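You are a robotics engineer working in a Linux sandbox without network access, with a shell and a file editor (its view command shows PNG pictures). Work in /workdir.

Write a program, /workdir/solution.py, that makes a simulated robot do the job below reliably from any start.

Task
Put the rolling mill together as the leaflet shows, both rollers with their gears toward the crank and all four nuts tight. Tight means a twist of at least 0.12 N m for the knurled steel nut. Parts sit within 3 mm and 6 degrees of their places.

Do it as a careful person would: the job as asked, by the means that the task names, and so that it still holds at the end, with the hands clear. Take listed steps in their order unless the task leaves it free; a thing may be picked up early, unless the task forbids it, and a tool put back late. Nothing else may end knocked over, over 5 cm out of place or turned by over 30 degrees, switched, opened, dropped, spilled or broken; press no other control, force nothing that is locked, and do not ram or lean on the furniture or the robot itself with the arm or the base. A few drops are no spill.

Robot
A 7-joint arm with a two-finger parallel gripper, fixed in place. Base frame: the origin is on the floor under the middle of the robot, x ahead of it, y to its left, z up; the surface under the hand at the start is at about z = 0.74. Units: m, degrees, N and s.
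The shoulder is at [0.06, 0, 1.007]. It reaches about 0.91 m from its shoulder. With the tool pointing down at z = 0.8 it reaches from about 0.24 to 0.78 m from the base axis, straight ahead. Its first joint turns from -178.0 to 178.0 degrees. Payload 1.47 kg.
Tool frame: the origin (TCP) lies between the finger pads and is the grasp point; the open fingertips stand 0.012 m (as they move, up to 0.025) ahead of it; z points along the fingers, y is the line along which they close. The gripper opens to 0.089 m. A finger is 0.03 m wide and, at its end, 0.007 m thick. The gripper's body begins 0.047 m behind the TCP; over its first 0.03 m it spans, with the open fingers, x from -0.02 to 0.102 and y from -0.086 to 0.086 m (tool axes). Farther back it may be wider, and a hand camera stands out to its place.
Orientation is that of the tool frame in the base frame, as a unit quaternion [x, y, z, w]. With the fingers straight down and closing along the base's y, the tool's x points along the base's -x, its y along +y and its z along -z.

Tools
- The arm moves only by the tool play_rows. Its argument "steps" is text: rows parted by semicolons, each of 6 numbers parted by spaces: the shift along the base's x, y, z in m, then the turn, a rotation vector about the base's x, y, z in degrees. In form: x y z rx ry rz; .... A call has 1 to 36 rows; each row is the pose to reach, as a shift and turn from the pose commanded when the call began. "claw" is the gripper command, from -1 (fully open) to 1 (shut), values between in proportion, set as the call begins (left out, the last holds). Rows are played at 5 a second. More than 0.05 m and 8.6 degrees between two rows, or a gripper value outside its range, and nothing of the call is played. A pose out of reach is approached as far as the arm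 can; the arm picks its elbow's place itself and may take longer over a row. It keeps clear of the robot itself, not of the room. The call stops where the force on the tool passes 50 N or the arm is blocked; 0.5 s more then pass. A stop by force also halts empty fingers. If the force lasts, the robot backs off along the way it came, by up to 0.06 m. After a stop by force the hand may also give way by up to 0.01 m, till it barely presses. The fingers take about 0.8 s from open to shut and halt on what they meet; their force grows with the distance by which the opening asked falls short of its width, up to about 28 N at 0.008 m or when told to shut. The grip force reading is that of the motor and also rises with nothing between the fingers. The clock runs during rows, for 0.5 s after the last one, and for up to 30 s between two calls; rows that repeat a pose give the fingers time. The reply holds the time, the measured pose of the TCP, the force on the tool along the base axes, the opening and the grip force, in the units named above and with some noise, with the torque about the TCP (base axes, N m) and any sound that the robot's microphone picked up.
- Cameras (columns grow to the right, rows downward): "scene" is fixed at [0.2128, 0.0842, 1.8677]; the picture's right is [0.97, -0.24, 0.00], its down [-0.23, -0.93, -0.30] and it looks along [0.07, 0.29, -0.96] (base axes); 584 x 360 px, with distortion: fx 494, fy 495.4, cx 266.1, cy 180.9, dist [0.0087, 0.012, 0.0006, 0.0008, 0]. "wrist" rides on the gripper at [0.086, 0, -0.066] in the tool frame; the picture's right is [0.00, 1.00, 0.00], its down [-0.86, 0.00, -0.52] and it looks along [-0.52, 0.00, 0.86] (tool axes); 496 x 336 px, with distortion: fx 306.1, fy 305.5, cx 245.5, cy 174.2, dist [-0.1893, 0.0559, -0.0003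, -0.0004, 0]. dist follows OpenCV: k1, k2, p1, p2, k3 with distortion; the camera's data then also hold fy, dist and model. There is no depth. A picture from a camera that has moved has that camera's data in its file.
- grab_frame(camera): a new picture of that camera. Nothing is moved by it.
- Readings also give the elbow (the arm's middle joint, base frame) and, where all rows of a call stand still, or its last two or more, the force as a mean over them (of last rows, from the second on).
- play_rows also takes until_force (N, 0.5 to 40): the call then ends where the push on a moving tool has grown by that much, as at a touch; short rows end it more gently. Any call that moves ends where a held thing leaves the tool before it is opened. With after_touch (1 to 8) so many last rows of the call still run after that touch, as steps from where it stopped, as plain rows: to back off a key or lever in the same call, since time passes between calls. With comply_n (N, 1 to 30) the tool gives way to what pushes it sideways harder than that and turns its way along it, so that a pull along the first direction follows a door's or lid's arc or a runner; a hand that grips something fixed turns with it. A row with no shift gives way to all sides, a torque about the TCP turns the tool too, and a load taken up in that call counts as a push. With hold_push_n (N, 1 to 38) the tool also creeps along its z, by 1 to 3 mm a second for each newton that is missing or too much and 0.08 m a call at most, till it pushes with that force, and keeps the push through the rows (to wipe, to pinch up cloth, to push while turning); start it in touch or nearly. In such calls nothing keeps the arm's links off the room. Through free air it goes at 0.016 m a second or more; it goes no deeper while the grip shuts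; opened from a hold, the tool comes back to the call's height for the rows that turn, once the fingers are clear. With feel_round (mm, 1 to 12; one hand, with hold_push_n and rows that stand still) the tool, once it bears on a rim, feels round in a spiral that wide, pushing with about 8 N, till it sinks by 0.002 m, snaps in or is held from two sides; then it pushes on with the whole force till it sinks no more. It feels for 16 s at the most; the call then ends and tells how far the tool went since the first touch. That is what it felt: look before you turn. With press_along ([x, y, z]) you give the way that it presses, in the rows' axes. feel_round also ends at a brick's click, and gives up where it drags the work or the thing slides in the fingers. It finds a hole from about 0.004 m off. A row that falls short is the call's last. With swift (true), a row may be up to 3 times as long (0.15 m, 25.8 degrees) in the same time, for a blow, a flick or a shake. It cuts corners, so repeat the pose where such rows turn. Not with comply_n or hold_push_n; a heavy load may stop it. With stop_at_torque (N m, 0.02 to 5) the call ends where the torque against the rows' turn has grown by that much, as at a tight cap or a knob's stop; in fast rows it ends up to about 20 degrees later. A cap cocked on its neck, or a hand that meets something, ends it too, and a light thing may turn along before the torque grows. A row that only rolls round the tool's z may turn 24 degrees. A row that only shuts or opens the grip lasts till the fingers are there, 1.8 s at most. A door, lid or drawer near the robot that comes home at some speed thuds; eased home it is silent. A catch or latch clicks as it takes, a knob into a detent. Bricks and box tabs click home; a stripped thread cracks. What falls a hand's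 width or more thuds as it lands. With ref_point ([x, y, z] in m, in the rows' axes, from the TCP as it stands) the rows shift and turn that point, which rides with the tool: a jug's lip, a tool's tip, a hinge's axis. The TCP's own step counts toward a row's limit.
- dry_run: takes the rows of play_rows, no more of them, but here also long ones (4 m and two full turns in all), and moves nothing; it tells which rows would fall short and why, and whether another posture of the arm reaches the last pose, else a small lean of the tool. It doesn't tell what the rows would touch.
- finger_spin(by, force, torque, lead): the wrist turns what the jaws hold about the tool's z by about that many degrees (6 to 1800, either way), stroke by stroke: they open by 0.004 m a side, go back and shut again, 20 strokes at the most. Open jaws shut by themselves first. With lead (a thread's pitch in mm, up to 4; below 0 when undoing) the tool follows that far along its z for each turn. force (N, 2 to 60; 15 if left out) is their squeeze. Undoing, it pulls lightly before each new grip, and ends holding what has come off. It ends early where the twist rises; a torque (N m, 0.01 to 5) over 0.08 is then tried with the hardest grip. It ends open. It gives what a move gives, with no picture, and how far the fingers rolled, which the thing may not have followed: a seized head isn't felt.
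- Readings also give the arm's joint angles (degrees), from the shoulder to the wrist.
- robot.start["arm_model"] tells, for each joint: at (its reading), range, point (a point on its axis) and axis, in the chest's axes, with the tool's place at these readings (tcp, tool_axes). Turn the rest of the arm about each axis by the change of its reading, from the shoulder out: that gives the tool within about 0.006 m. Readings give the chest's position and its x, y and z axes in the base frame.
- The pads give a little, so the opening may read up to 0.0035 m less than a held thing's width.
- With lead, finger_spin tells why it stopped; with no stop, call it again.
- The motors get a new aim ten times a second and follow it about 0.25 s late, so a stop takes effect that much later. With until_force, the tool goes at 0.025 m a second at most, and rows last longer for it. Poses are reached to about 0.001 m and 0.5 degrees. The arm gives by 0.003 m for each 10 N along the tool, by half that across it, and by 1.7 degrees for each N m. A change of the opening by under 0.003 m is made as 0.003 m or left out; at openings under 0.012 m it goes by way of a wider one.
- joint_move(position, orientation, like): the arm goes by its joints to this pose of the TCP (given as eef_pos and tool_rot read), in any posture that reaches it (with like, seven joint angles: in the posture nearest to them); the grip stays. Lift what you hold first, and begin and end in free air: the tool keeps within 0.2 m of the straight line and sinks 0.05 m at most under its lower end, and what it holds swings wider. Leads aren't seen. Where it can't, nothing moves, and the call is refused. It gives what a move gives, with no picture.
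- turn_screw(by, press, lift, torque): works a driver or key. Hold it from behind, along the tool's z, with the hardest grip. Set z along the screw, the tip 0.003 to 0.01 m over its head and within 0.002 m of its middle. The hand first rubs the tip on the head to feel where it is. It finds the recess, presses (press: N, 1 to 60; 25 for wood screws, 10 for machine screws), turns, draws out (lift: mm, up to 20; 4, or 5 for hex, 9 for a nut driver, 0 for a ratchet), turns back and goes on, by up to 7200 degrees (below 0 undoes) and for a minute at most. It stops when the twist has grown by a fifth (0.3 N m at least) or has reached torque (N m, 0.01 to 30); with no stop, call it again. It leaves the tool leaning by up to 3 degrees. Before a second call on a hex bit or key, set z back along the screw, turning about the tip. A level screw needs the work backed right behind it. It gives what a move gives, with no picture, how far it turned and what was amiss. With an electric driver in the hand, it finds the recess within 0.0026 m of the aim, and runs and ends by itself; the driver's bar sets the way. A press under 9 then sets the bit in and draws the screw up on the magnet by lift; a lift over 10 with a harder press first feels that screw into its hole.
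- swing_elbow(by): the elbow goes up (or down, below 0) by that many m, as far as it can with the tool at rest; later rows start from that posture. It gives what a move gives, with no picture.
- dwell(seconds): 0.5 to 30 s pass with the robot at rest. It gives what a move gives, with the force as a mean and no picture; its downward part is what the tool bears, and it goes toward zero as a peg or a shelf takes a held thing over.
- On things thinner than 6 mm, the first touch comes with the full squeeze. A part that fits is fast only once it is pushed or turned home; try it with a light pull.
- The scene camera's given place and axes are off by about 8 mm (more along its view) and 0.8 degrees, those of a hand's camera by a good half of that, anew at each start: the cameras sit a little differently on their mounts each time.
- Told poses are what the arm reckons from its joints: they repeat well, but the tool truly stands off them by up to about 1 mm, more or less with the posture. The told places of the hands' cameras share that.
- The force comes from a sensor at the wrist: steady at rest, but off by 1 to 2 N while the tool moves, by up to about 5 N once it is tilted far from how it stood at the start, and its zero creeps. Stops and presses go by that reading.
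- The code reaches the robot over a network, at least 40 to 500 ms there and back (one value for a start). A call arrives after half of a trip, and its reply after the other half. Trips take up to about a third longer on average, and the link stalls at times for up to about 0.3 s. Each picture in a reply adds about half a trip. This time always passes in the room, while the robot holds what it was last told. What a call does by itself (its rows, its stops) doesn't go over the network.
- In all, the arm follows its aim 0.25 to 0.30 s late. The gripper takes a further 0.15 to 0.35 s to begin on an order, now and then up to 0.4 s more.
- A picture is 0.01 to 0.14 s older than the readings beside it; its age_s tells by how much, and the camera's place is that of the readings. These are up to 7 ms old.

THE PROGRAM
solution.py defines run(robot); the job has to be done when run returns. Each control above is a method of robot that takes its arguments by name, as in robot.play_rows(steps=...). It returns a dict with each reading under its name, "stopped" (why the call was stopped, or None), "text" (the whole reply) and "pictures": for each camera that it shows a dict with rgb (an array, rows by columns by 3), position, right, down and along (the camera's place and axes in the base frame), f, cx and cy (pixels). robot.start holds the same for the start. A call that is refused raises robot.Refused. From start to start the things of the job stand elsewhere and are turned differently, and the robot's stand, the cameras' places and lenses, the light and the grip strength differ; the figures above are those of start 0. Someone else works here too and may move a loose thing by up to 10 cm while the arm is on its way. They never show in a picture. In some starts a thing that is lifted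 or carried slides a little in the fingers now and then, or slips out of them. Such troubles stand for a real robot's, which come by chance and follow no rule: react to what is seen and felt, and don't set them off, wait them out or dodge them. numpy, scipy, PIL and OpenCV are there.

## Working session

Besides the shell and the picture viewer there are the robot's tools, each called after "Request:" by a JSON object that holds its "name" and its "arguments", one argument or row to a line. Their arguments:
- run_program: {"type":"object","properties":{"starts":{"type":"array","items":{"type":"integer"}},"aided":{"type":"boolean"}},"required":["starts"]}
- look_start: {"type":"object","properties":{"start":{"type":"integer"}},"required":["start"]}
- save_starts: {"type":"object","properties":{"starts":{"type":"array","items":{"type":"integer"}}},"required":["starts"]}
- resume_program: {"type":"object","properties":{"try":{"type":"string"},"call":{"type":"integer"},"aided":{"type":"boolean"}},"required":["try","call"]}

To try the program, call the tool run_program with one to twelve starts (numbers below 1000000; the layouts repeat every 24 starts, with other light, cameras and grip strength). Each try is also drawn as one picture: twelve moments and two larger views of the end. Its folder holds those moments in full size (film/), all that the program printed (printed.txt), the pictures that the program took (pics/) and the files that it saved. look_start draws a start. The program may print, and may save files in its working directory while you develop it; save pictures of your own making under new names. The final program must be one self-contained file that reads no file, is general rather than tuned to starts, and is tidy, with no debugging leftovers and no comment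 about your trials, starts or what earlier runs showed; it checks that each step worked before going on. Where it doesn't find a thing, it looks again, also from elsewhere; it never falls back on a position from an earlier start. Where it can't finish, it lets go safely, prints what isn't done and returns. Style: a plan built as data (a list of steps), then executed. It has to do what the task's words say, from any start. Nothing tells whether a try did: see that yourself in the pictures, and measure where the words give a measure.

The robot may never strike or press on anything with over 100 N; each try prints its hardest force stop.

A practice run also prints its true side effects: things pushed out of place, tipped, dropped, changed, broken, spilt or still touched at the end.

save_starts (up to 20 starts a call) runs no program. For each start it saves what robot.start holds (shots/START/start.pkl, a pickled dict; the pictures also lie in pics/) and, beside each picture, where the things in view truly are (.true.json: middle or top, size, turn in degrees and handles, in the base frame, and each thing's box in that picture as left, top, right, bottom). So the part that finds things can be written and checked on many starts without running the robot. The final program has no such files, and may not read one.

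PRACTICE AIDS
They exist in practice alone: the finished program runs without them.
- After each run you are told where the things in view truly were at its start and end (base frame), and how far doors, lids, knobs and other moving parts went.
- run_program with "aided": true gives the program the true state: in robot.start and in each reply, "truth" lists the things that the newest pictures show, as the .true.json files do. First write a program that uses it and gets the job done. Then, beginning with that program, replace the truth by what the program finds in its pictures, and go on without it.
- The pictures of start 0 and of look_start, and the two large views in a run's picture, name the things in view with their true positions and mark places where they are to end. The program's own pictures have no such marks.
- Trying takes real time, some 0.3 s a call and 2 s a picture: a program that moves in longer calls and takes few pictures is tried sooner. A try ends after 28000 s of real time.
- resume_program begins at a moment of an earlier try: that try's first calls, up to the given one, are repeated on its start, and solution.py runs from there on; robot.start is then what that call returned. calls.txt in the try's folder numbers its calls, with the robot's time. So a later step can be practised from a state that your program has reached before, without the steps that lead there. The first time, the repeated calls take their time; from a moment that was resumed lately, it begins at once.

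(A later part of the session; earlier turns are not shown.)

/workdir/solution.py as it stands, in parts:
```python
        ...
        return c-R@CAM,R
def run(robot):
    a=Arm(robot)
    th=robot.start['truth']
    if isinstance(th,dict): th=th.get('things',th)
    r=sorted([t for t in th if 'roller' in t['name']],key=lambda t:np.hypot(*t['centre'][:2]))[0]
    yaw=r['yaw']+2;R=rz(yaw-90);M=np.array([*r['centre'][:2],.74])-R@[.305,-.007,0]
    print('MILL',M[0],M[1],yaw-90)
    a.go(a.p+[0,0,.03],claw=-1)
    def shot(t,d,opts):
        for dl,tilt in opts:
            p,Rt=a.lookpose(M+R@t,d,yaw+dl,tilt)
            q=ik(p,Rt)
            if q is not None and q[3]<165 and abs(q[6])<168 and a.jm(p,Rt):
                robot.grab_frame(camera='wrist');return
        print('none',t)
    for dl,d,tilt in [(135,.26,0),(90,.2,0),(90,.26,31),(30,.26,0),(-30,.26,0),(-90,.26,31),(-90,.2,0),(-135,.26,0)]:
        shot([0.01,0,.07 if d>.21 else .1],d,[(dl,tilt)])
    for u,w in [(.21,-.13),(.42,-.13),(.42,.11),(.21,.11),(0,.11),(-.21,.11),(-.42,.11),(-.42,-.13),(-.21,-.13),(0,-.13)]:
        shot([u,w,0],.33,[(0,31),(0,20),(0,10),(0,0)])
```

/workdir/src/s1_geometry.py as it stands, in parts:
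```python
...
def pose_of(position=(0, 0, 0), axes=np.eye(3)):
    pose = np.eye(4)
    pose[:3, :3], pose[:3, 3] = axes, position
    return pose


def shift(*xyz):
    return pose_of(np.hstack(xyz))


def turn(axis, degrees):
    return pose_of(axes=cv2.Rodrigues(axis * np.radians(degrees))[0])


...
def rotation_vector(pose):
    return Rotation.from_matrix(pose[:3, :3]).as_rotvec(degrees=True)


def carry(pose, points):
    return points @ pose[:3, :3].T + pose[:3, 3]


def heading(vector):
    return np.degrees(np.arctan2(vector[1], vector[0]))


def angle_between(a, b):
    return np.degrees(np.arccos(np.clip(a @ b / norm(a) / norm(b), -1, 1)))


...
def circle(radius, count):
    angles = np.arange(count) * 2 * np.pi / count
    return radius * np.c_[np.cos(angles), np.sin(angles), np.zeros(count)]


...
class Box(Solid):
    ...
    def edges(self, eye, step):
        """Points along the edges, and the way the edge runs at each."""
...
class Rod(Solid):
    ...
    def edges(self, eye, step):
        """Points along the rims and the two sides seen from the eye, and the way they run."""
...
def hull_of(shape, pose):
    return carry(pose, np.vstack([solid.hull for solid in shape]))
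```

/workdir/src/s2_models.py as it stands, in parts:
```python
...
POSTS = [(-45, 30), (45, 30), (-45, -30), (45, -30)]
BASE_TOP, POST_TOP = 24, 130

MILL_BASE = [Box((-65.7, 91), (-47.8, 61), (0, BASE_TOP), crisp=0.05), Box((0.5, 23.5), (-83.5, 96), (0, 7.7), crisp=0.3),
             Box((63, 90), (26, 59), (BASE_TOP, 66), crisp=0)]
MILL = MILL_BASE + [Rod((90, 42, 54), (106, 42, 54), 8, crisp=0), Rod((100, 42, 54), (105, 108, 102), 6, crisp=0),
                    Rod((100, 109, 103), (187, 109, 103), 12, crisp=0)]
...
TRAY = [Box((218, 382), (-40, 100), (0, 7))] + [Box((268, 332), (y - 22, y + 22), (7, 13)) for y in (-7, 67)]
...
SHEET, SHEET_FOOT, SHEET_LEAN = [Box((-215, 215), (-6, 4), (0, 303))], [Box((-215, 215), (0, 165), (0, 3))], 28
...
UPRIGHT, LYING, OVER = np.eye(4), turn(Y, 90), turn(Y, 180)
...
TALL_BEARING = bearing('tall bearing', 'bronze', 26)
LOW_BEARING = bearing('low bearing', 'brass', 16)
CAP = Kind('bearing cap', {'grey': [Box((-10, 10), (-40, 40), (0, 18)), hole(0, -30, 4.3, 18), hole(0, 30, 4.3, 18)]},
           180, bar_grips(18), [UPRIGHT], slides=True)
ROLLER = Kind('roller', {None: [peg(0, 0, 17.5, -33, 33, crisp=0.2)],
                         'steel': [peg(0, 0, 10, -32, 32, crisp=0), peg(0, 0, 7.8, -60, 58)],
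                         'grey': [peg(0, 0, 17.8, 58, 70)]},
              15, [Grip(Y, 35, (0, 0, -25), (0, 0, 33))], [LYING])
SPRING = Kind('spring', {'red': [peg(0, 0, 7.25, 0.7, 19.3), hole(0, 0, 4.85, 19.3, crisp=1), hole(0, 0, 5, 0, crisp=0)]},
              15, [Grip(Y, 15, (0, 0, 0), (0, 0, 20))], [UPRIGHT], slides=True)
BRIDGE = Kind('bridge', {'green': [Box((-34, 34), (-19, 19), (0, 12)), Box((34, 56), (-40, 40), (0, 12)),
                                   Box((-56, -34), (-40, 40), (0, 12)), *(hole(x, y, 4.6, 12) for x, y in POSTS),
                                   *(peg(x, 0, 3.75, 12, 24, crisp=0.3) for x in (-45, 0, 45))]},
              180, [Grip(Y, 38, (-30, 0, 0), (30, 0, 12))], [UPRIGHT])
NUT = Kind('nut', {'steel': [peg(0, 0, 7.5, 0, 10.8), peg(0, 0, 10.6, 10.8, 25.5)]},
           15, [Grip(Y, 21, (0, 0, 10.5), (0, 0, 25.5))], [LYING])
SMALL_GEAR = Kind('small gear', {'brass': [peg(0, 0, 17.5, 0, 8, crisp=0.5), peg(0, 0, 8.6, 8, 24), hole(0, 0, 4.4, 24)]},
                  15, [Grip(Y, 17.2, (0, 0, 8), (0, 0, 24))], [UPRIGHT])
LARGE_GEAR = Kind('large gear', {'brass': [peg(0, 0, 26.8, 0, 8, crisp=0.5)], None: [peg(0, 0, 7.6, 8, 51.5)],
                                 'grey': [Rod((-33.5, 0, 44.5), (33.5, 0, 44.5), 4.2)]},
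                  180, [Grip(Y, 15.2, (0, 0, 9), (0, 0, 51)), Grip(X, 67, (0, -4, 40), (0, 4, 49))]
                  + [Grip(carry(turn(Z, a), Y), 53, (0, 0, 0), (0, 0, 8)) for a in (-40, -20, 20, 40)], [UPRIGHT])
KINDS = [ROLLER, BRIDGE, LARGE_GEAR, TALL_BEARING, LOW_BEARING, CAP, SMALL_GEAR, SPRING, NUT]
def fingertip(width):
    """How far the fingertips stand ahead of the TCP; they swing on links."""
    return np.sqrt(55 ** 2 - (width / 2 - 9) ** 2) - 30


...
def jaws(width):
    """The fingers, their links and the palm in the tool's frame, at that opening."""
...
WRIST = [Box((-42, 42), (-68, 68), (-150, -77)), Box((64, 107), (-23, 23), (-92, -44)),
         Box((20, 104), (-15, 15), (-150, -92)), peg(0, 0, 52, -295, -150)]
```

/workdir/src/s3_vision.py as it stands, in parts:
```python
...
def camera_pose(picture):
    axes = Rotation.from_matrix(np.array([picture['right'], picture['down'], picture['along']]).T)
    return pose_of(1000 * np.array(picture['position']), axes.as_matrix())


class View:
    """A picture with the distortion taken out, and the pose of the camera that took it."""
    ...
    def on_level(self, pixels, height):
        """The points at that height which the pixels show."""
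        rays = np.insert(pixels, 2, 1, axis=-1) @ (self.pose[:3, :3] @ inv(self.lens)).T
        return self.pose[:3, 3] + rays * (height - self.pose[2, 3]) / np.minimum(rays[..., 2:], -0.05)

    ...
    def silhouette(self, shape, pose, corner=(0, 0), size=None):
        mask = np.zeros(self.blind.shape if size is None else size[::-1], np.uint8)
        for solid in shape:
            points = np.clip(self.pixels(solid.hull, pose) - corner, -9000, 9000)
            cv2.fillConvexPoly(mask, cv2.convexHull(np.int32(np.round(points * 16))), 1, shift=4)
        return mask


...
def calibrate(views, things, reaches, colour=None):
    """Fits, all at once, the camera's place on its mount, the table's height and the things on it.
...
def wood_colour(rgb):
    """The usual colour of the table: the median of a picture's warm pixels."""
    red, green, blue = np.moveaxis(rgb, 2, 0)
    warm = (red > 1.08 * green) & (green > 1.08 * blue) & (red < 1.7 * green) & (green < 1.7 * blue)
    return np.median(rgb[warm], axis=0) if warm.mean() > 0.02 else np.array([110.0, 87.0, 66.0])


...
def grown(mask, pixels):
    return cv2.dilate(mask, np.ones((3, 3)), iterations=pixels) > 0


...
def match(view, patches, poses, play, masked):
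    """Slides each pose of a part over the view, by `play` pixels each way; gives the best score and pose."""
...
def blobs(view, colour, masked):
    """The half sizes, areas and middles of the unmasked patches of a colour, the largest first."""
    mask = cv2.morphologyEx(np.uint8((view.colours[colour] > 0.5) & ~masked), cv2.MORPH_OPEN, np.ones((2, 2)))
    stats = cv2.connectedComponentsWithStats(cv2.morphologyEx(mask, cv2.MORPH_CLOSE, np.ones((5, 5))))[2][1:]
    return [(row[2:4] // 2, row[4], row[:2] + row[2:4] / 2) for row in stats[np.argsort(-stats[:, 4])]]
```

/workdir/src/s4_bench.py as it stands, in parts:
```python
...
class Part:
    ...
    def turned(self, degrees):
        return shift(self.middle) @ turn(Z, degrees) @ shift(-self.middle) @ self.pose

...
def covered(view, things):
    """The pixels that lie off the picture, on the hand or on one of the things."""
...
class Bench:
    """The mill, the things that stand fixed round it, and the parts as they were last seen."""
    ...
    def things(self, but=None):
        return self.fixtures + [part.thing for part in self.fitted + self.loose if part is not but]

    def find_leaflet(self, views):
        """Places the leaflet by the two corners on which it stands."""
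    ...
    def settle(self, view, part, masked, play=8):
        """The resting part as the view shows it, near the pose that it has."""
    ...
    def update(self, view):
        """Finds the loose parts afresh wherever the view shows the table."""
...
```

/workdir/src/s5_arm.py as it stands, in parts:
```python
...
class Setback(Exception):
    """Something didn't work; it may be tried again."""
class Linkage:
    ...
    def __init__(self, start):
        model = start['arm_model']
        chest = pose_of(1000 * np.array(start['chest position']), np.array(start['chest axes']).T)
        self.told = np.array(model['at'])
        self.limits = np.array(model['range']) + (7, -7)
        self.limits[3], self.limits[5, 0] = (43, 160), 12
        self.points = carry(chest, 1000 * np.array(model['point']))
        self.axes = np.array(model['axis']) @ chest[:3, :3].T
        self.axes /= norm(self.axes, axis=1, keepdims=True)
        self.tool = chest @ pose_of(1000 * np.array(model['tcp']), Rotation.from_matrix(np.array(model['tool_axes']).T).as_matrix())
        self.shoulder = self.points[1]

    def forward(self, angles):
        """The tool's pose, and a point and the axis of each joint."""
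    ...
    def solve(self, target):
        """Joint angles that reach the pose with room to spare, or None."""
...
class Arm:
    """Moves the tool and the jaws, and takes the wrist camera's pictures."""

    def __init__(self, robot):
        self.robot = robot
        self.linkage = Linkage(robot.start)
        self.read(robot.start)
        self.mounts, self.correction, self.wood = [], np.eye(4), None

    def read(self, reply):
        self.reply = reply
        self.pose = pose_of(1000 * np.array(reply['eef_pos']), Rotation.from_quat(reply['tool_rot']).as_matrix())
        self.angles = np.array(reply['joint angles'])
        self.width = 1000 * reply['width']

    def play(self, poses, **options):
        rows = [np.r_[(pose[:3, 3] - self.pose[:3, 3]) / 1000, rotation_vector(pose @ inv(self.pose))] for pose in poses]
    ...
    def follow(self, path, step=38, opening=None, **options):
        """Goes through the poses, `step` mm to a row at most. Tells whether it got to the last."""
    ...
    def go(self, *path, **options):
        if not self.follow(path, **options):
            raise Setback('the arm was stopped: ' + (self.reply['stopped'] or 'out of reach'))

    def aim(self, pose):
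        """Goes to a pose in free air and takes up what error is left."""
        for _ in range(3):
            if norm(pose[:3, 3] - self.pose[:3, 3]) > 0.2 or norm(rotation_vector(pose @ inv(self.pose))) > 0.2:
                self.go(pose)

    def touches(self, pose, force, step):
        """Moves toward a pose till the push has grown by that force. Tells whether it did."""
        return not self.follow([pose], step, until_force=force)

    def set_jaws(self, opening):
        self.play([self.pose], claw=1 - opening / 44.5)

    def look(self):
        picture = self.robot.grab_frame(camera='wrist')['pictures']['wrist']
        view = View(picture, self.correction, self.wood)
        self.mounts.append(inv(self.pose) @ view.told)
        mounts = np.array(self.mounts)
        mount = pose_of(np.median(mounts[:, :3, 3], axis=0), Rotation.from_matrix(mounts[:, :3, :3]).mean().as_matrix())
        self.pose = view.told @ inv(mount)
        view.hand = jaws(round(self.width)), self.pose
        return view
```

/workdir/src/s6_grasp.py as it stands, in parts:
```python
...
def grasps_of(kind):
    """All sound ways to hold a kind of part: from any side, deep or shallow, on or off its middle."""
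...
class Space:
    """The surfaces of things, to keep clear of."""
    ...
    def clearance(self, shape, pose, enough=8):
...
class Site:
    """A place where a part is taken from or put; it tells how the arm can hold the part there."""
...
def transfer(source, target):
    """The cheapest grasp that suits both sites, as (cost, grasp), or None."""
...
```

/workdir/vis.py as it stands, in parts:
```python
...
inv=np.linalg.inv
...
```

```bash
cd /workdir && python - <<'E'
import re
p='src/s5_arm.py';s=open(p).read()
s=s.replace("""        self.mounts, self.correction, self.wood = [], np.eye(4), None
""","""        self.mount = inv(self.pose) @ camera_pose(robot.start['pictures']['wrist'])
        self.mounts, self.correction, self.wood = [], np.eye(4), None
""")
s=s.replace("""        self.width = 1000 * reply['width']
""","""        self.width = 1000 * reply['width']
        self.force = np.array(reply.get('mean force', reply['wrist_force']))
""")
s=s.replace("""        mount = pose_of(np.median(mounts[:, :3, 3], axis=0), Rotation.from_matrix(mounts[:, :3, :3]).mean().as_matrix())
        self.pose = view.told @ inv(mount)
""","""        self.mount = pose_of(np.median(mounts[:, :3, 3], axis=0), Rotation.from_matrix(mounts[:, :3, :3]).mean().as_matrix())
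        self.pose = view.told @ inv(self.mount)
""")
open(p,'w').write(s)
E
cat > src/s7_fitter.py <<'E'


# ------------------------------------------------------------------------ looking round

MILL_VIEWS = [(135, 260, 0), (90, 200, 0), (90, 260, 31), (30, 260, 0), (-30, 260, 0), (-90, 260, 31), (-90, 200, 0), (-135, 260, 0)]
BENCH_VIEWS = [(0, -130), (210, -130), (420, -130), (420, 110), (210, 110), (0, 110), (-210, 110), (-420, 110), (-420, -130), (-210, -130)]
TABLE_GUESS = 740


def spot_mill(view):
    """The mill's pose as a single view shows it, or None."""
    masked = view.blind | grown(view.silhouette(*view.hand), 12)
    best = LIKELY, None
    for play, area, middle in blobs(view, 'green', masked)[:3]:
        spot = shift(view.on_level(middle, TABLE_GUESS + BASE_TOP) - BASE_TOP * Z)
        if 0.55 < area / max(view.silhouette(MILL_BASE, spot).sum(), 1) < 2:
            found = match(view, {'green': MILL_BASE}, [spot @ turn(Z, yaw) for yaw in range(0, 360, 6)], play, masked)
            best = max(best, found, key=lambda pair: pair[0])
    log('spot_mill', best[0])  #DEV
    return best[1]


class Scout:
    """Carries the hand from place to place over the bench, and finds what lies there."""

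    def __init__(self, robot):
        self.robot, self.arm = robot, Arm(robot)
        self.bench, self.load = None, None

    def space(self, but=None):
        return Space(self.bench.things(but) + [(TRAY, self.bench.mill)])

    def room(self, space, tool):
        """How far the hand, with its load, would be from the things, and how high over the table."""
        pieces = [(jaws(89) + WRIST, tool)] + ([(self.load.kind.shape, tool @ self.load.pose)] if self.load else [])
        return (min(space.clearance(*piece, 20) for piece in pieces),
                min(hull_of(*piece)[:, 2].min() for piece in pieces) - self.bench.level)

    def travel(self, goal, opening=None):
        """Swings the tool to a pose by its joints, drawn up as far as the mill and the leaflet need."""
        linkage, space = self.arm.linkage, Space(self.bench.fixtures)
        start, end = linkage.solve(self.arm.pose), linkage.solve(goal)
        start = self.arm.angles if start is None else start
        if end is None:
            raise Setback('a pose is out of reach')
        needed = np.minimum(self.room(space, self.arm.pose), self.room(space, goal)).clip(max=(20, SAFE_HEIGHT)) - 3
        for raised in (0, 3, 6, 10, 15, 22, 30):
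            lift = raised * np.array([0, -1, 0, 0, 0, 1, 0])
            corners = [start, start + lift, end + lift, end]
            path = [linkage.forward(a + (b - a) * t)[0] for a, b in itertools.pairwise(corners)
                    for t in np.linspace(0, 1, int(np.ceil(abs(b - a).max() / 4.5)) + 1)[1:]]
            if all((self.room(space, pose) >= needed).all() for pose in path):
                self.arm.go(*path[:-1], goal, opening=opening)
                log('travel', raised, len(path), 'J', self.arm.angles, 'dJ %.0f' % abs(self.arm.angles - end).max(), quiet=True)  #DEV
                return
        raise Setback('there is no clear way for the hand')

    def look_at(self, point, ways):
        """A view of the point in the first feasible way (heading, distance, tilt of the tool), or None."""
        space = Space(self.bench.fixtures)
        for yaw, distance, tilt in ways:
            axes = turn(Z, yaw) @ turn(Y, -tilt) @ turn(X, 180)
            camera = axes @ self.arm.mount
            tool = shift(point - distance * camera[:3, 2] - camera[:3, 3]) @ axes
            if self.arm.linkage.solve(tool) is not None and (np.array(self.room(space, tool)) > (15, SAFE_HEIGHT - 3)).all():
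                self.travel(tool, 89)
                return self.arm.look()
        return None

    def look_down(self, point, distance, yaw=None):
        """A view of the point from as straight above as the arm can get."""
        outward = heading(point - self.arm.linkage.shoulder)
        yaws = [outward if yaw is None else yaw, outward, outward + 60, outward - 60]
        return self.look_at(point, [(yaw, distance, tilt) for tilt in (31, 40, 20, 50, 10, 60, 70) for yaw in yaws])

    def find_mill(self):
        """Finds the mill, first roughly and then from all round, which also tells how the wrist camera sits."""
        arm, home = self.arm, self.arm.angles
        for swing in (0, -30, 30, -60, 60):
            if swing:
                arm.go(*[arm.linkage.forward(angles)[0] for angles in np.linspace(arm.angles, home + swing * np.eye(7)[0], 24)])
            mill = spot_mill(View(self.robot.grab_frame(camera='scene')['pictures']['scene']))
            mill = spot_mill(arm.look()) if mill is None else mill
            if mill is not None:
                self.bench = Bench(mill)
                view = self.look_down(mill[:3, 3], 360)
                mill = view and spot_mill(view)
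                if mill is not None:
                    break
        else:
            raise Setback('the mill is not to be seen')
        arm.wood = wood_colour(view.rgb)
        self.bench = Bench(fit(view, MILL, mill, 'xyc', (8, 5, 3), colour='green')[0])
        mill = self.bench.mill
        views = [self.look_at(carry(mill, np.array([10, 0, 200 - distance / 2])), [(heading(mill[:3, 1]) + yaw, distance, tilt)])
                 for yaw, distance, tilt in MILL_VIEWS]
        self.views = [view for view in views if view]
        (mill,), _ = calibrate(self.views, [(MILL_BASE, mill)], (30, 20, 12, 8), 'green')
        (mill,), share = calibrate(self.views, [(MILL, mill)], (6, 4, 3, 2, 1.5))
        self.bench, arm.correction = Bench(mill), inv(self.views[0].told) @ self.views[0].pose
        log('mill', show(mill), 'share %.2f' % share, 'views', len(self.views), 'mount', show(arm.correction))  #DEV
        if share < 0.4:
            raise Setback('the pictures of the mill do not agree')

    def sweep(self, offset=(0, 0)):
        points = [carry(self.bench.mill, np.r_[np.add(place, offset), 0]) for place in BENCH_VIEWS]
        views = [self.look_down(point, 330, heading(self.bench.mill[:3, 1])) for point in points]
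        return [view for view in views if view]

    def survey(self):
        """Finds the leaflet and the parts, and makes the mill's pose finer with the help of their edges."""
        views = self.sweep()
        for final in (False, True):
            if not self.bench.find_leaflet(views):
                raise Setback('the leaflet is not to be seen')
            for view in views + self.views:
                self.bench.update(view)
            if not final:
                crisp = [part.thing for part in self.bench.loose if part.kind in (TALL_BEARING, LOW_BEARING, CAP, BRIDGE)]
                poses, share = calibrate(views + self.views, [(MILL, self.bench.mill)] + crisp, (3, 2, 1.5, 1.5))
                self.bench, self.arm.correction = Bench(poses[0]), inv(views[0].told) @ views[0].pose
        log('mill', show(self.bench.mill), 'share %.2f' % share, 'views', len(views), 'mount', show(self.arm.correction))  #DEV
        log('parts', [sum(part.kind is kind for part in self.bench.loose) for kind in KINDS])  #DEV


# ------------------------------------------------------------------------ fitting parts

SEARCH = np.vstack([circle(0.9, 6), circle(1.8, 10)])


class Fitter(Scout):
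    """Takes parts from the table and fits them. Its load is a part with its pose in the tool's frame."""

    def candidates(self, kind):
        """The loose parts of a kind, each freshly seen; sweeps the bench again when they run out."""
        bench, tried = self.bench, []
        for offset in (None, (0, 0), (-100, 60)):
            for view in self.sweep(offset) if offset else []:
                bench.update(view)
            for _ in range(8):
                parts = [part for part in bench.loose if part.kind is kind and all(norm(part.middle - point) > 6 for point in tried)]
                if not parts:
                    break
                point = min(parts, key=lambda part: norm(part.middle - bench.mill[:3, 3]) - 300 * part.score).middle
                view = self.look_down(point, 290)
                if view:
                    bench.update(view)
                tried.append(point)
                yield from [part for part in bench.loose if part.kind is kind and norm(part.middle - point) < 6]

    def free_spot(self, space):
        """The place on the table that best combines room round it with easy reach."""
        spots = carry(self.bench.mill, np.array(list(itertools.product(range(-400, 451, 15), range(-185, 101, 15), [0]))))
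        room = space.tree.query(spots)[0]
        reach = norm((spots - self.arm.linkage.shoulder)[:, :2], axis=1)
        return spots[(np.minimum(room, 100) - abs(reach - 470) / 5).argmax()]

    def stops(self, kind, space):
        """Sites for each way in which a part can rest on a free spot."""
        spot, sites = self.free_spot(space), []
        for rest in kind.rests:
            part = Part(kind, shift(spot - carry(rest, kind.middle) * (1, 1, 0)) @ rest)
            sites += [Site(kind, part.turned(yaw), space, self.bench.level, self.arm.linkage) for yaw in range(0, part.period, 45)]
        return sites

    def next_move(self, part, place):
        """The source, target and grasp that bring a part to its place, or to a stop on the way; or None."""
        space = self.space(but=part)
        source = Site(part.kind, part.pose, space, self.bench.level, self.arm.linkage)
        frontier = [(0, Site(part.kind, place, space, self.bench.level, self.arm.linkage, on_mill=True))]
        stops = None
        for _ in range(4):
            moves = [(cost + found[0], target, found[1]) for cost, target in frontier if (found := transfer(source, target))]
            if moves:
                return source, *min(moves, key=lambda move: move[0])[1:]
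            if not any(source.stance(grasp) for grasp in grasps_of(part.kind)):
                return None
            stops = self.stops(part.kind, space) if stops is None else stops
            costs = {stop: [cost + found[0] for cost, target in frontier if (found := transfer(stop, target))] for stop in stops}
            frontier = [(min(costs[stop]), stop) for stop in stops if costs[stop]]
            stops = [stop for stop in stops if not costs[stop]]
        return None

    def take(self, part, stance, grasp):
        """Grips a part, measures how it sits in the jaws and lifts it."""
        arm, bench, kind = self.arm, self.bench, part.kind
        way = (stance.hover - stance.tool)[:3, 3] / (stance.hover - stance.tool)[2, 3]
        self.travel(stance.hover, grasp.opening)
        arm.go(shift(60 * way) @ stance.tool, step=20)
        view = arm.look()
        seen = bench.settle(view, part, covered(view, bench.things(but=part)), play=12)
        log(' low look', seen.middle - part.middle, 'score %.2f' % seen.score, quiet=True)  #DEV
        picture(view, 'low', [seen.thing])  #DEV
        if seen.score < 0.3 or norm(seen.middle - part.middle) > 6:
            raise Setback(f'the {kind.name} is not where it was')
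        moved = seen.pose @ inv(part.pose)
        tool = moved @ stance.tool
        if arm.touches(shift(15 * way) @ tool, 8, 5) or arm.touches(tool, 5, 2.5) and norm((arm.pose - tool)[:3, 3]) > 2:
            raise Setback(f'something is in the way of the {kind.name}')
        arm.play([tool], claw=1)
        arm.play([arm.pose])
        if not -4.5 < arm.width - grasp.width < 1.5:
            raise Setback(f'the jaws did not get the {kind.name}')
        view = arm.look()
        pose = arm.pose @ inv(grasp.tool)
        pose[2, 3] = stance.part[2, 3]
        across = turn(Z, heading(arm.pose[:3, 1]))
        pose, share = fit(view, kind.shape, pose, 'y', (6, 4, 3, 2, 1.5), across, kind.colour, [view.hand])
        log(' gripped w %.1f' % arm.width, 'F', arm.force, 'in hand', show(inv(arm.pose) @ pose @ grasp.tool)[:3], 'share %.2f' % share, 'free', show(inv(arm.pose) @ fit(view, kind.shape, pose, 'xyc' if part.period > 90 else 'xy', (2, 1.5), across, kind.colour, [view.hand])[0] @ grasp.tool)[[0, 1, 5]], quiet=True)  #DEV
        picture(view, 'grip', [(kind.shape, pose)])  #DEV
        self.load = Part(kind, inv(arm.pose) @ pose)
        self.gripped = self.seen_in_hand(view)[0] @ inv(self.load.pose)
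        bench.loose.remove(part)
        arm.go(shift(12 * way) @ arm.pose, step=4)
        arm.go(stance.hover, step=25)

    def seen_in_hand(self, view):
        """The load's pose in the tool's frame as a view shows it, and the share of its edges found."""
        kind, tool = self.load.kind, self.arm.pose
        pose, share = fit(view, kind.shape, tool @ self.load.pose, 'xzb', (4, 3, 2, 1.5), tool, None, [view.hand])
        return inv(tool) @ pose, share

    def lower(self, seat, entry):
        """Lets the load down over its guide, met at `entry` mm above the seat, feeling its way."""
        arm, aim, offsets = self.arm, seat, iter(SEARCH)
        arm.go(shift(0, 0, entry + 12) @ seat, step=12)
        arm.aim(shift(0, 0, entry + 2.5) @ seat)
        rest = arm.force
        for _ in range(40):
            height = arm.pose[2, 3] - seat[2, 3]
            depth, force, step = (4, 10, 4) if 8 < height < entry - 5 else (entry - 7 if height > 8 else -2.5, 4, 1)
            touched = arm.touches(shift(0, 0, max(depth, -2.5)) @ aim, force, step)
            height, push = arm.pose[2, 3] - seat[2, 3], arm.force - rest
            log('  lower', 'touch' if touched else 'free', 'h %.1f' % height, 'entry %.0f' % entry, 'F', push, 'off', (arm.pose - seat)[:2, 3], quiet=True)  #DEV
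            if height < 1.5:
                return
            if norm(push[:2]) > 2:
                aim = shift(0.15 * push[:2], 0) @ aim
            elif touched and height > entry - 5:
                offset = next(offsets, None)
                if offset is None:
                    break
                aim = shift(offset) @ seat
            if touched:
                arm.go(shift(0, 0, 2.5) @ arm.pose, shift(0, 0, height + 2.5) @ aim)
        raise Setback(f'the {self.load.kind.name} does not go down to its seat')

    def put(self, stance, grasp, entry):
        """Sets the load down where the stance tells, lets go and goes up."""
        arm, bench, kind = self.arm, self.bench, self.load.kind
        place = shift(0, 0, (stance.tool @ inv(grasp.tool) - stance.part)[2, 3]) @ stance.part
        self.travel(stance.hover)
        view = arm.look()
        seen, share = self.seen_in_hand(view)
        slid = inv(self.gripped) @ seen @ inv(self.load.pose)
        log(' over: w %.1f' % arm.width, 'slid', (carry(slid @ self.load.pose, kind.middle) - self.load.middle), 'turn %.1f' % show(slid)[4], 'share %.2f' % share, quiet=True)  #DEV
        mill, share = fit(view, MILL, bench.mill, 'xy', (3, 2, 1.5), others=[view.hand, (kind.shape, arm.pose @ self.load.pose)] + [part.thing for part in bench.fitted])  #DEV
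        log(' mill seen', (mill - bench.mill)[:2, 3], 'share %.2f' % share, quiet=True)  #DEV
        picture(view, 'over', [(kind.shape, arm.pose @ self.load.pose), (MILL, bench.mill)])  #DEV
        seat = place @ inv(self.load.pose)
        self.lower(seat, entry - (place - stance.part)[2, 3])
        arm.go(shift(0, 0, 1) @ arm.pose)
        arm.set_jaws(grasp.opening)
        self.load = None
        arm.go(shift(0, 0, 15) @ arm.pose, step=5)
        arm.go(shift(0, 0, (stance.hover - arm.pose)[2, 3]) @ arm.pose, step=25)

    def fit_part(self, kind, place, entry):
        """Brings a part to its place on the mill; it meets its guide with its origin at the height `entry`."""
        bench = self.bench
        for _ in range(4):
            for part in self.candidates(kind):
                move = self.next_move(part, bench.mill @ place)
                if move:
                    break
            else:
                raise Setback(f'there is no {kind.name} that the hand can take')
            source, target, grasp = move
            log(kind.name, 'at', carry(inv(bench.mill), part.middle).round(), 'direct' if target.on_mill else 'RELOCATE', 'w%d/%d' % (grasp.width, grasp.opening), 'lean %.0f/%.0f' % tuple(angle_between(-site.stance(grasp).tool[:3, 2], Z) for site in (source, target)), quiet=True)  #DEV
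            self.take(part, source.stance(grasp), grasp)
            stance = target.stance(grasp)
            self.put(stance, grasp, entry - place[2, 3] if target.on_mill else 5)
            if target.on_mill:
                bench.fitted.append(Part(kind, bench.mill @ place))
                view = self.arm.look()  #DEV
                picture(view, 'done', [bench.fitted[-1].thing])  #DEV
                return
            bench.loose.append(Part(kind, stance.part))
        raise Setback(f'the {kind.name} could not be turned to suit its place')

    def tighten(self):
        """Spins down the nut that was fitted last, till the twist rises."""
        arm, nut = self.arm, self.bench.fitted[-1]
        outward = heading(nut.middle - arm.linkage.shoulder)
        tool = shift(carry(nut.pose, (NUT_LENGTH - 12 + fingertip(21)) * Z)) @ turn(Z, outward) @ turn(X, 180)
        self.travel(shift(0, 0, 40) @ tool, 32)
        arm.aim(shift(0, 0, 16) @ tool)
        if arm.touches(tool, 5, 2):
            raise Setback('the jaws do not get round the nut')
        for _ in range(4):
            arm.read(self.robot.finger_spin(by=1800, force=15, torque=NUT_TWIST, lead=NUT_PITCH))
            log('  spin', arm.reply['fingers rolled'], 'dz %.1f' % (arm.pose - tool)[2, 3], arm.reply['text'].split('\n')[-1], quiet=True)  #DEV
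            if 'rose to the torque' in arm.reply['text']:
                break
        else:
            raise Setback('the nut does not get tight')
        nut.pose[2, 3] = self.bench.level + BRIDGE_TOP
        arm.go(shift(0, 0, 45) @ arm.pose, step=10)

    def recover(self):
        """Lets go and gets the hand back up."""
        arm = self.arm
        arm.set_jaws(min(arm.width + 8, 89))
        self.load = None
        arm.follow([shift(0, 0, max(SAFE_HEIGHT - self.room(self.space(), arm.pose)[1], 0)) @ arm.pose], 15)
E
cat > src/s8_plan.py <<'E'


# ----------------------------------------------------------------------------- the plan

SIDES = (-45, 45)
ATTEMPTS = 4

PLAN = [
    ('find the mill', Fitter.find_mill),
    ('find the parts', Fitter.survey),
    *[('fit a tall bearing', Fitter.fit_part, TALL_BEARING, shift(x, 0, BASE_TOP), POST_TOP) for x in SIDES],
    ('lay in the lower roller', Fitter.fit_part, ROLLER, shift(0, 0, 50) @ LYING, 68),
    *[('fit a spring', Fitter.fit_part, SPRING, shift(x, y, 50), POST_TOP) for x, y in POSTS],
    *[('fit a low bearing', Fitter.fit_part, LOW_BEARING, shift(x, 0, 70), POST_TOP) for x in SIDES],
    ('lay in the upper roller', Fitter.fit_part, ROLLER, shift(0, 0, 86) @ LYING, 104),
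    *[('fit a bearing cap', Fitter.fit_part, CAP, shift(x, 0, 86), POST_TOP) for x in SIDES],
    ('fit the bridge', Fitter.fit_part, BRIDGE, shift(0, 0, 104), POST_TOP),
    *[step for x, y in POSTS for step in (('set a nut on its post', Fitter.fit_part, NUT, shift(x, y, 125), POST_TOP),
                                          ('tighten that nut', Fitter.tighten))],
    *[('fit a small gear', Fitter.fit_part, SMALL_GEAR, shift(x, 0, BRIDGE_TOP), 142) for x in SIDES],
    ('fit the large gear', Fitter.fit_part, LARGE_GEAR, shift(0, 0, BRIDGE_TOP), 128),
]


def run(robot):
    fitter = Fitter(robot)
    for number, (name, action, *details) in enumerate(PLAN):
        if dev_step(fitter, number, name):  #DEV
            continue  #DEV
        for _ in range(ATTEMPTS):
            try:
                action(fitter, *details)
                break
            except (Setback, robot.Refused) as setback:
                print(f'Trying to {name}: {setback}.')
                fitter.recover()
        else:
            print('Not done:', '; '.join(step[0] for step in PLAN[number:]) + '.')
            return
    print('The rolling mill is together.')
E
sed -i 's/^BASE_TOP, POST_TOP = 24, 130/BASE_TOP, BRIDGE_TOP, POST_TOP = 24, 116, 130\nNUT_LENGTH, NUT_PITCH, NUT_TWIST = 25.5, 1.25, 0.2/' src/s2_models.py
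cat > src/devtools.py <<'E'
import pickle, base64, time, os
np.set_printoptions(precision=2, suppress=True, linewidth=200)
_T0 = time.time(); _STEP = [0, 0]; _LOG = []
def log(*a, quiet=False):
    line = ' '.join(str(x) for x in a)
    with open('log.txt', 'a') as f: f.write(line + '\n')
    if not quiet: print(line)
def show(T): return np.r_[T[:3, 3], rotation_vector(T)]
def picture(view, tag, items):
    _STEP[1] += 1
    name = 'dbg_%02d_%03d_%s' % (_STEP[0], _STEP[1], tag)
    log('   pic', name, quiet=True)
    with open('views.pkl', 'ab') as f:
        pickle.dump((name, getattr(view, 'number', None), view.pose, view.hand[1], _F[0].arm.width, _F[0].arm.wood, [([i for i, k in enumerate(KINDS) if k.shape is sh], T) for sh, T in items], _dump(_F[0])), f)
def _part(p): return p and (KINDS.index(p.kind), p.pose, p.score, p.sharpness)
def _unpart(t): return t and Part(KINDS[t[0]], *t[1:])
def _dump(f):
    b = f.bench
    return dict(mill=b.mill, sheet=b.fixtures[1][1] if len(b.fixtures) > 1 else None, loose=[_part(p) for p in b.loose], fitted=[_part(p) for p in b.fitted],
                load=_part(f.load), mounts=f.arm.mounts, mount=f.arm.mount, correction=f.arm.correction, wood=f.arm.wood)
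def _restore(f, d):
    f.bench = b = Bench(d['mill'])
    if d['sheet'] is not None: b.fixtures += [(SHEET, d['sheet']), (SHEET_FOOT, d['sheet'] @ turn(X, SHEET_LEAN))]
    b.loose = [_unpart(t) for t in d['loose']]; b.fitted = [_unpart(t) for t in d['fitted']]; f.load = _unpart(d['load'])
    f.arm.mounts, f.arm.mount, f.arm.correction, f.arm.wood = list(d['mounts']), d['mount'], d['correction'], d['wood']
_F = [None]; _CALLS = [0]
class _Counting:
    def __init__(self, robot): self._r = robot; self.Refused = robot.Refused; self.start = robot.start
    def __getattr__(self, name):
        fn = getattr(self._r, name)
        def call(**k):
            _CALLS[0] += 1
            r = fn(**k)
            if r.get('stopped') or 'sound' in r.get('text', ''): log('      !', _CALLS[0], name, r.get('stopped'), [l for l in r['text'].split('\n') if 'sound' in l], quiet=True)
            return r
        return call
def dev_robot(robot):
    robot = _Counting(robot)
    if RESUME:
        robot.start = {**RESUME['start'], **{k: v for k, v in robot._r.play_rows(steps='0 0 0 0 0 0').items() if k != 'pictures'}}
        _CALLS[0] = RESUME['calls'] + 1
    return robot
def dev_step(f, number, name):
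    _F[0] = f; _STEP[0] = number
    if RESUME and number < RESUME['step']: return True
    if RESUME and number == RESUME['step']: _restore(f, RESUME['state'])
    if STOP_AT is not None and number >= STOP_AT: return True
    log('== step', number, name, 'call', _CALLS[0], 'clock', f.arm.reply['clock'], 'real %.0f' % (time.time() - _T0), quiet=True)
    if f.bench:
        start = {k: v for k, v in f.robot.start.items() if k in ('arm_model', 'chest position', 'chest axes')}
        start['pictures'] = {'wrist': {k: v for k, v in f.robot.start['pictures']['wrist'].items() if k != 'rgb'}}
        with open('states.pkl', 'ab') as o: pickle.dump(dict(step=number, calls=_CALLS[0], state=_dump(f), start=start), o)
    return False
E
cat > build.py <<'E'
"""build.py [final] [resume=runs/NNN_startS:step] [stop=N]"""
import sys,glob,pickle,base64,re
args=dict((a.split('=')+[''])[:2] for a in sys.argv[1:])
src=''.join(open(f).read() for f in sorted(glob.glob('/workdir/src/s[0-9]_*.py')))
if 'final' in args:
    src=''.join(l for l in src.splitlines(True) if '#DEV' not in l)
else:
    res='None'
    if 'resume' in args:
        d,step=args['resume'].split(':');f=open(d+'/states.pkl','rb')
        while True:
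            st=pickle.load(f)
            if st['step']==int(step): break
        res="pickle.loads(base64.b64decode(%r))"%base64.b64encode(pickle.dumps(st))
        print('resume at call',st['calls'])
    src+='\n'+open('/workdir/src/devtools.py').read()+f"RESUME={res}\nSTOP_AT={args.get('stop')}\n"
open('/workdir/solution.py','w').write(src)
compile(src,'solution.py','exec');print(len(src.splitlines()),'lines')
E
python - <<'E'
p='/workdir/src/s8_plan.py';s=open(p).read()
s=s.replace("def run(robot):\n","def run(robot):\n    robot = dev_robot(robot)  #DEV\n");open(p,'w').write(s)
p='/workdir/src/s5_arm.py';s=open(p).read()
s=s.replace("        return view\n","        view.number = _CALLS[0]  #DEV\n        return view\n");open(p,'w').write(s)
E
python build.py stop=6
```

```text
1345 lines
```

Request:
{"name": "run_program", "arguments": {
  "starts": [0]
}}

```text
start 0: the program ran to its end; ended at 160 s after 85 calls; force stops 0; side effects: none; picture: runs/009_start0/film.png
truly, at the start (base frame, m): tall bronze bearing middle [0.004, 0.476, 0.753], turned 43.0 degrees; low brass bearing middle [0.285, 0.698, 0.748], turned -160.0 degrees; dark bearing cap middle [0.08, 0.607, 0.749], turned -3.0 degrees; tall bronze bearing middle [0.087, 0.487, 0.753], turned 13.0 degrees; low brass bearing middle [0.168, 0.445, 0.748], turned -36.0 degrees; dark bearing cap middle [0.309, 0.562, 0.749], turned -144.0 degrees; steel roller middle [0.626, 0.166, 0.765], turned 43.0 degrees; steel roller middle [0.678, 0.219, 0.765], turned 43.0 degrees; red spring middle [0.413, 0.552, 0.75], turned 142.0 degrees; red spring middle [0.351, 0.584, 0.75], turned -27.0 degrees; red spring middle [0.343, 0.447, 0.75], turned 171.0 degrees; red spring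 middle [0.353, 0.257, 0.75], turned 60.0 degrees; green top bridge middle [0.193, 0.344, 0.752], turned 133.0 degrees; small brass gear middle [0.7, 0.353, 0.752], turned -141.0 degrees; small brass gear middle [0.544, 0.296, 0.752], turned 156.0 degrees; large gear with handle middle [0.654, 0.019, 0.766], turned -149.0 degrees
truly, at the end (base frame, m): tall bronze bearing middle [0.004, 0.476, 0.753], turned 43.0 degrees; low brass bearing middle [0.285, 0.698, 0.748], turned -160.0 degrees; dark bearing cap middle [0.08, 0.607, 0.749], turned -3.0 degrees; tall bronze bearing middle [0.087, 0.487, 0.753], turned 13.0 degrees; low brass bearing middle [0.168, 0.445, 0.748], turned -36.0 degrees; dark bearing cap middle [0.309, 0.562, 0.749], turned -144.0 degrees; steel roller middle [0.626, 0.166, 0.765], turned 43.0 degrees; steel roller middle [0.678, 0.219, 0.765], turned 43.0 degrees; red spring middle [0.413, 0.552, 0.75], turned 142.0 degrees; red spring middle [0.351, 0.584, 0.75], turned -27.0 degrees; red spring middle [0.343, 0.447, 0.75], turned 171.0 degrees; green top bridge middle [0.193, 0.344, 0.752], turned 133.0 degrees; small brass gear middle [0.7, 0.353, 0.752], turned -141.0 degrees; small brass gear middle [0.544, 0.296, 0.752], turned 156.0 degrees; large gear with handle middle [0.654, 0.019, 0.766], turned -149.0 degrees; knurled steel nut middle [0.308, 0.193, 0.75], turned -99.0 degrees
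spot_mill 0.7372069358825684
spot_mill 0.8534050583839417
mill [414.92 386.23 739.64   0.     0.   -44.73] share 0.87 views 8 mount [-0.43  2.52 -6.49  0.08  0.04 -0.11]
Trying to find the parts: the arm was stopped: out of reach.
Trying to find the parts: the arm was stopped: out of reach.
Trying to find the parts: the arm was stopped: out of reach.
Trying to find the parts: the arm was stopped: out of reach.
Not done: find the parts; fit a tall bearing; fit a tall bearing; lay in the lower roller; fit a spring; fit a spring; fit a spring; fit a spring; fit a low bearing; fit a low bearing; lay in the upper roller; fit a bearing cap; fit a bearing cap; fit the bridge; set a nut on its post; tighten that nut; set a nut on its post; tighten that nut; set a nut on its post; tighten that nut; set a nut on its post; tighten that nut; fit a small gear; fit a small gear; fit the large gear.
```

```bash
cd /workdir && ls runs/009_start0; cat runs/009_start0/log.txt | cut -c1-200 | head -60
```

```text
calls.txt
film
film.png
log.txt
pics
printed.txt
solution.py
states.pkl
== step 0 find the mill call 0 clock 0.0 real 0
spot_mill 0.7372069358825684
travel 0 20 J [ 57.3 -16.  -10.5 140.6  -6.7  24.2   4.7] dJ 10
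spot_mill 0.8534050583839417
travel 0 29 J [  65.4    4.7  -15.6  111.7    1.5   63.6 -130.9] dJ 16
travel 0 10 J [ 69.1  12.9 -22.7 105.6   5.7  62.6 -91. ] dJ 23
travel 0 7 J [  49.1   17.5  -22.4   98.2   36.4   79.1 -119.4] dJ 22
travel 0 20 J [ 74.3  21.5 -30.9  92.7  11.8  68.6 -34.2] dJ 31
travel 0 13 J [ 77.4  24.1 -41.4  91.7  16.8  70.8  17.8] dJ 41
travel 0 20 J [113.3  30.5 -62.5  98.4  -3.9  71.2  99.4] dJ 62
travel 0 7 J [ 94.   19.3 -55.6 105.7  17.3  64.   77.5] dJ 56
travel 0 10 J [107.3  11.1 -68.9 111.8  11.9  64.6 123.3] dJ 69
mill [414.92 386.23 739.64   0.     0.   -44.73] share 0.87 views 8 mount [-0.43  2.52 -6.49  0.08  0.04 -0.11]
== step 1 find the parts call 20 clock 40.6 real 16
travel 0 52 J [107.3 -68.6 -66.4 143.1 -39.4  61.1 -40. ] dJ 80
travel 0 10 J [ 74.1 -58.1 -60.9 151.3 -52.9  43.5   4.2] dJ 84
travel 0 8 J [ 89.3 -59.7 -82.8 120.2 -49.8  51.4 -20.1] dJ 100
travel 0 9 J [ 141.3  -60.4 -104.1   79.1  -51.3   53.2  -13.2] dJ 134
travel 0 7 J [137.2 -46.1 -98.3 109.1 -57.4  40.5  15.2] dJ 111
travel 0 10 J [153.6 -32.7 -98.4 116.7 -59.6  37.4  42. ] dJ 106
travel 0 29 J [118.7 -92.2 -64.6 140.6 -58.   79.8 -25.7] dJ 94
travel 0 10 J [ 91.5 -88.1 -63.3 148.  -75.1  72.4  17.9] dJ 107
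travel 0 8 J [ 96.7 -89.5 -70.4 117.7 -75.3  76.2  -9.1] dJ 113
travel 0 10 J [140.7 -80.7 -80.1  77.2 -79.8  70.6  -6.3] dJ 134
travel 0 7 J [138.3 -76.2 -79.3 106.9 -85.6  67.2  23.9] dJ 112
travel 0 10 J [155.  -67.8 -79.8 114.4 -89.1  68.8  50.7] dJ 108
travel 0 29 J [118.5 -92.  -64.8 140.7 -57.6  79.2 -25.7] dJ 94
travel 0 10 J [ 91.5 -87.7 -63.3 147.8 -74.6  72.3  17.4] dJ 106
travel 0 8 J [ 96.5 -88.7 -70.8 117.8 -74.8  75.6  -9.2] dJ 112
travel 0 10 J [140.9 -80.4 -80.4  76.9 -79.4  70.7  -6.3] dJ 134
travel 0 7 J [138.3 -75.8 -79.5 106.8 -85.5  66.8  23.9] dJ 112
travel 0 10 J [154.6 -67.7 -79.9 114.6 -88.9  68.4  50.4] dJ 107
travel 0 29 J [118.2 -91.1 -65.  140.4 -56.9  78.9 -26.4] dJ 93
travel 0 10 J [ 90.4 -86.  -63.5 148.4 -74.3  70.2  17.9] dJ 106
travel 0 8 J [ 95.9 -86.6 -71.9 117.6 -73.1  73.7  -9.9] dJ 111
travel 0 9 J [140.8 -79.1 -82.   76.9 -77.6  69.4  -6.7] dJ 134
travel 0 7 J [137.9 -74.  -80.6 107.  -84.2  65.3  23.9] dJ 112
travel 0 10 J [154.3 -65.8 -80.7 114.5 -87.5  66.7  50.2] dJ 107
```

```bash
cd /workdir && python - <<'E'
p='src/s7_fitter.py';s=open(p).read()
old=s[s.index("        for raised in (0, 3, 6"):s.index("        raise Setback('there is no clear way")]
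new='''        for raised in (0, 3, 6, 10, 15, 22, 30):
            lift = raised * np.array([0, -1, 0, 0, 0, 1, 0])
            corners = [start, start + lift, end + lift, end]
            if all((self.room(space, linkage.forward(angles)[0]) >= needed).all() for angles in waypoints(corners, 4)):
                if opening and abs(opening - self.arm.width) > 1:
                    self.arm.set_jaws(opening)
                for angles in waypoints(corners, np.array([40] * 6 + [360]))[:-1]:
                    self.arm.swing(linkage.forward(angles)[0], angles)
                self.arm.swing(goal, end)
                log('travel', raised, 'J', self.arm.angles, 'dJ %.0f' % abs(self.arm.angles - end).max(), 'err', show(inv(goal) @ self.arm.pose), quiet=True)  #DEV
                return
'''
s=s.replace(old,new)
s=s.replace('''                arm.go(*[arm.linkage.forward(angles)[0] for angles in np.linspace(arm.angles, home + swing * np.eye(7)[0], 24)])
''','''                angles = home + swing * np.eye(7)[0]
                arm.swing(arm.linkage.forward(angles)[0], angles)
''')
s=s.replace('''def spot_mill(view):''','''def waypoints(corners, step):
    """Joint angles along straight lines from corner to corner, the first left out."""
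    return [a + (b - a) * t for a, b in itertools.pairwise(corners)
            for t in np.linspace(0, 1, int(np.ceil((abs(b - a) / step).max())) + 1)[1:]]


def spot_mill(view):''')
open(p,'w').write(s)
p='src/s5_arm.py';s=open(p).read()
s=s.replace('''    def aim(self, pose):''','''    def swing(self, pose, angles):
        """Goes to a pose by the joints, in the posture nearest to those angles."""
        self.read(self.robot.joint_move(position=(pose[:3, 3] / 1000).tolist(), like=angles.tolist(),
                                        orientation=Rotation.from_matrix(pose[:3, :3]).as_quat().tolist()))
        if self.reply['stopped']:
            raise Setback('the arm was stopped: ' + self.reply['stopped'])

    def aim(self, pose):''')
open(p,'w').write(s)
E
python build.py stop=6
```

```text
1361 lines
```

Request:
{"name": "run_program", "arguments": {
  "starts": [0]
}}

```text
start 0: the program ran to its end; ended at 478 s after 308 calls; force stops 0; side effects: none; picture: runs/010_start0/film.png
truly, at the start (base frame, m): tall bronze bearing middle [0.004, 0.476, 0.753], turned 43.0 degrees; low brass bearing middle [0.285, 0.698, 0.748], turned -160.0 degrees; dark bearing cap middle [0.08, 0.607, 0.749], turned -3.0 degrees; tall bronze bearing middle [0.087, 0.487, 0.753], turned 13.0 degrees; low brass bearing middle [0.168, 0.445, 0.748], turned -36.0 degrees; dark bearing cap middle [0.309, 0.562, 0.749], turned -144.0 degrees; steel roller middle [0.626, 0.166, 0.765], turned 43.0 degrees; steel roller middle [0.678, 0.219, 0.765], turned 43.0 degrees; red spring middle [0.413, 0.552, 0.75], turned 142.0 degrees; red spring middle [0.351, 0.584, 0.75], turned -27.0 degrees; red spring middle [0.343, 0.447, 0.75], turned 171.0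 degrees; red spring middle [0.353, 0.257, 0.75], turned 60.0 degrees; green top bridge middle [0.193, 0.344, 0.752], turned 133.0 degrees; small brass gear middle [0.7, 0.353, 0.752], turned -141.0 degrees; small brass gear middle [0.544, 0.296, 0.752], turned 156.0 degrees; large gear with handle middle [0.654, 0.019, 0.766], turned -149.0 degrees
truly, at the end (base frame, m): tall bronze bearing middle [0.384, 0.419, 0.778], turned -44.0 degrees; low brass bearing middle [0.285, 0.698, 0.748], turned -160.0 degrees; dark bearing cap middle [0.08, 0.607, 0.749], turned -3.0 degrees; tall bronze bearing middle [0.383, 0.418, 0.804], turned -45.0 degrees; low brass bearing middle [0.168, 0.445, 0.748], turned -36.0 degrees; dark bearing cap middle [0.309, 0.562, 0.749], turned -144.0 degrees; steel roller middle [0.626, 0.166, 0.765], turned 43.0 degrees; steel roller middle [0.678, 0.219, 0.765], turned 43.0 degrees; red spring middle [0.413, 0.552, 0.75], turned 142.0 degrees; red spring middle [0.351, 0.584, 0.75], turned -27.0 degrees; red spring middle [0.343, 0.447, 0.75], turned 171.0 degrees; red spring middle [0.353, 0.257, 0.75], turned 60.0 degrees; green top bridge middle [0.193, 0.344, 0.752], turned 133.0 degrees; small brass gear middle [0.7, 0.353, 0.752], turned -141.0 degrees; small brass gear middle [0.544, 0.296, 0.752], turned 156.0 degrees; large gear with handle middle [0.654, 0.019, 0.766], turned -149.0 degrees
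spot_mill 0.7372069358825684
spot_mill 0.8510042428970337
mill [414.99 386.32 739.51   0.     0.   -44.8 ] share 0.87 views 8 mount [-0.37  2.33 -6.32  0.07  0.03 -0.05]
mill [414.95 386.35 739.41   0.     0.   -44.96] share 0.84 views 10 mount [ 0.08  2.49 -6.57  0.09 -0.07  0.1 ]
parts [2, 1, 1, 2, 2, 2, 2, 4, 4]
Trying to fit a tall bearing: the tall bearing is not where it was.
Trying to fit a tall bearing: the tall bearing does not go down to its seat.
Trying to fit a tall bearing: the tall bearing does not go down to its seat.
Trying to fit a tall bearing: there is no tall bearing that the hand can take.
Not done: fit a tall bearing; fit a tall bearing; lay in the lower roller; fit a spring; fit a spring; fit a spring; fit a spring; fit a low bearing; fit a low bearing; lay in the upper roller; fit a bearing cap; fit a bearing cap; fit the bridge; set a nut on its post; tighten that nut; set a nut on its post; tighten that nut; set a nut on its post; tighten that nut; set a nut on its post; tighten that nut; fit a small gear; fit a small gear; fit the large gear.
```

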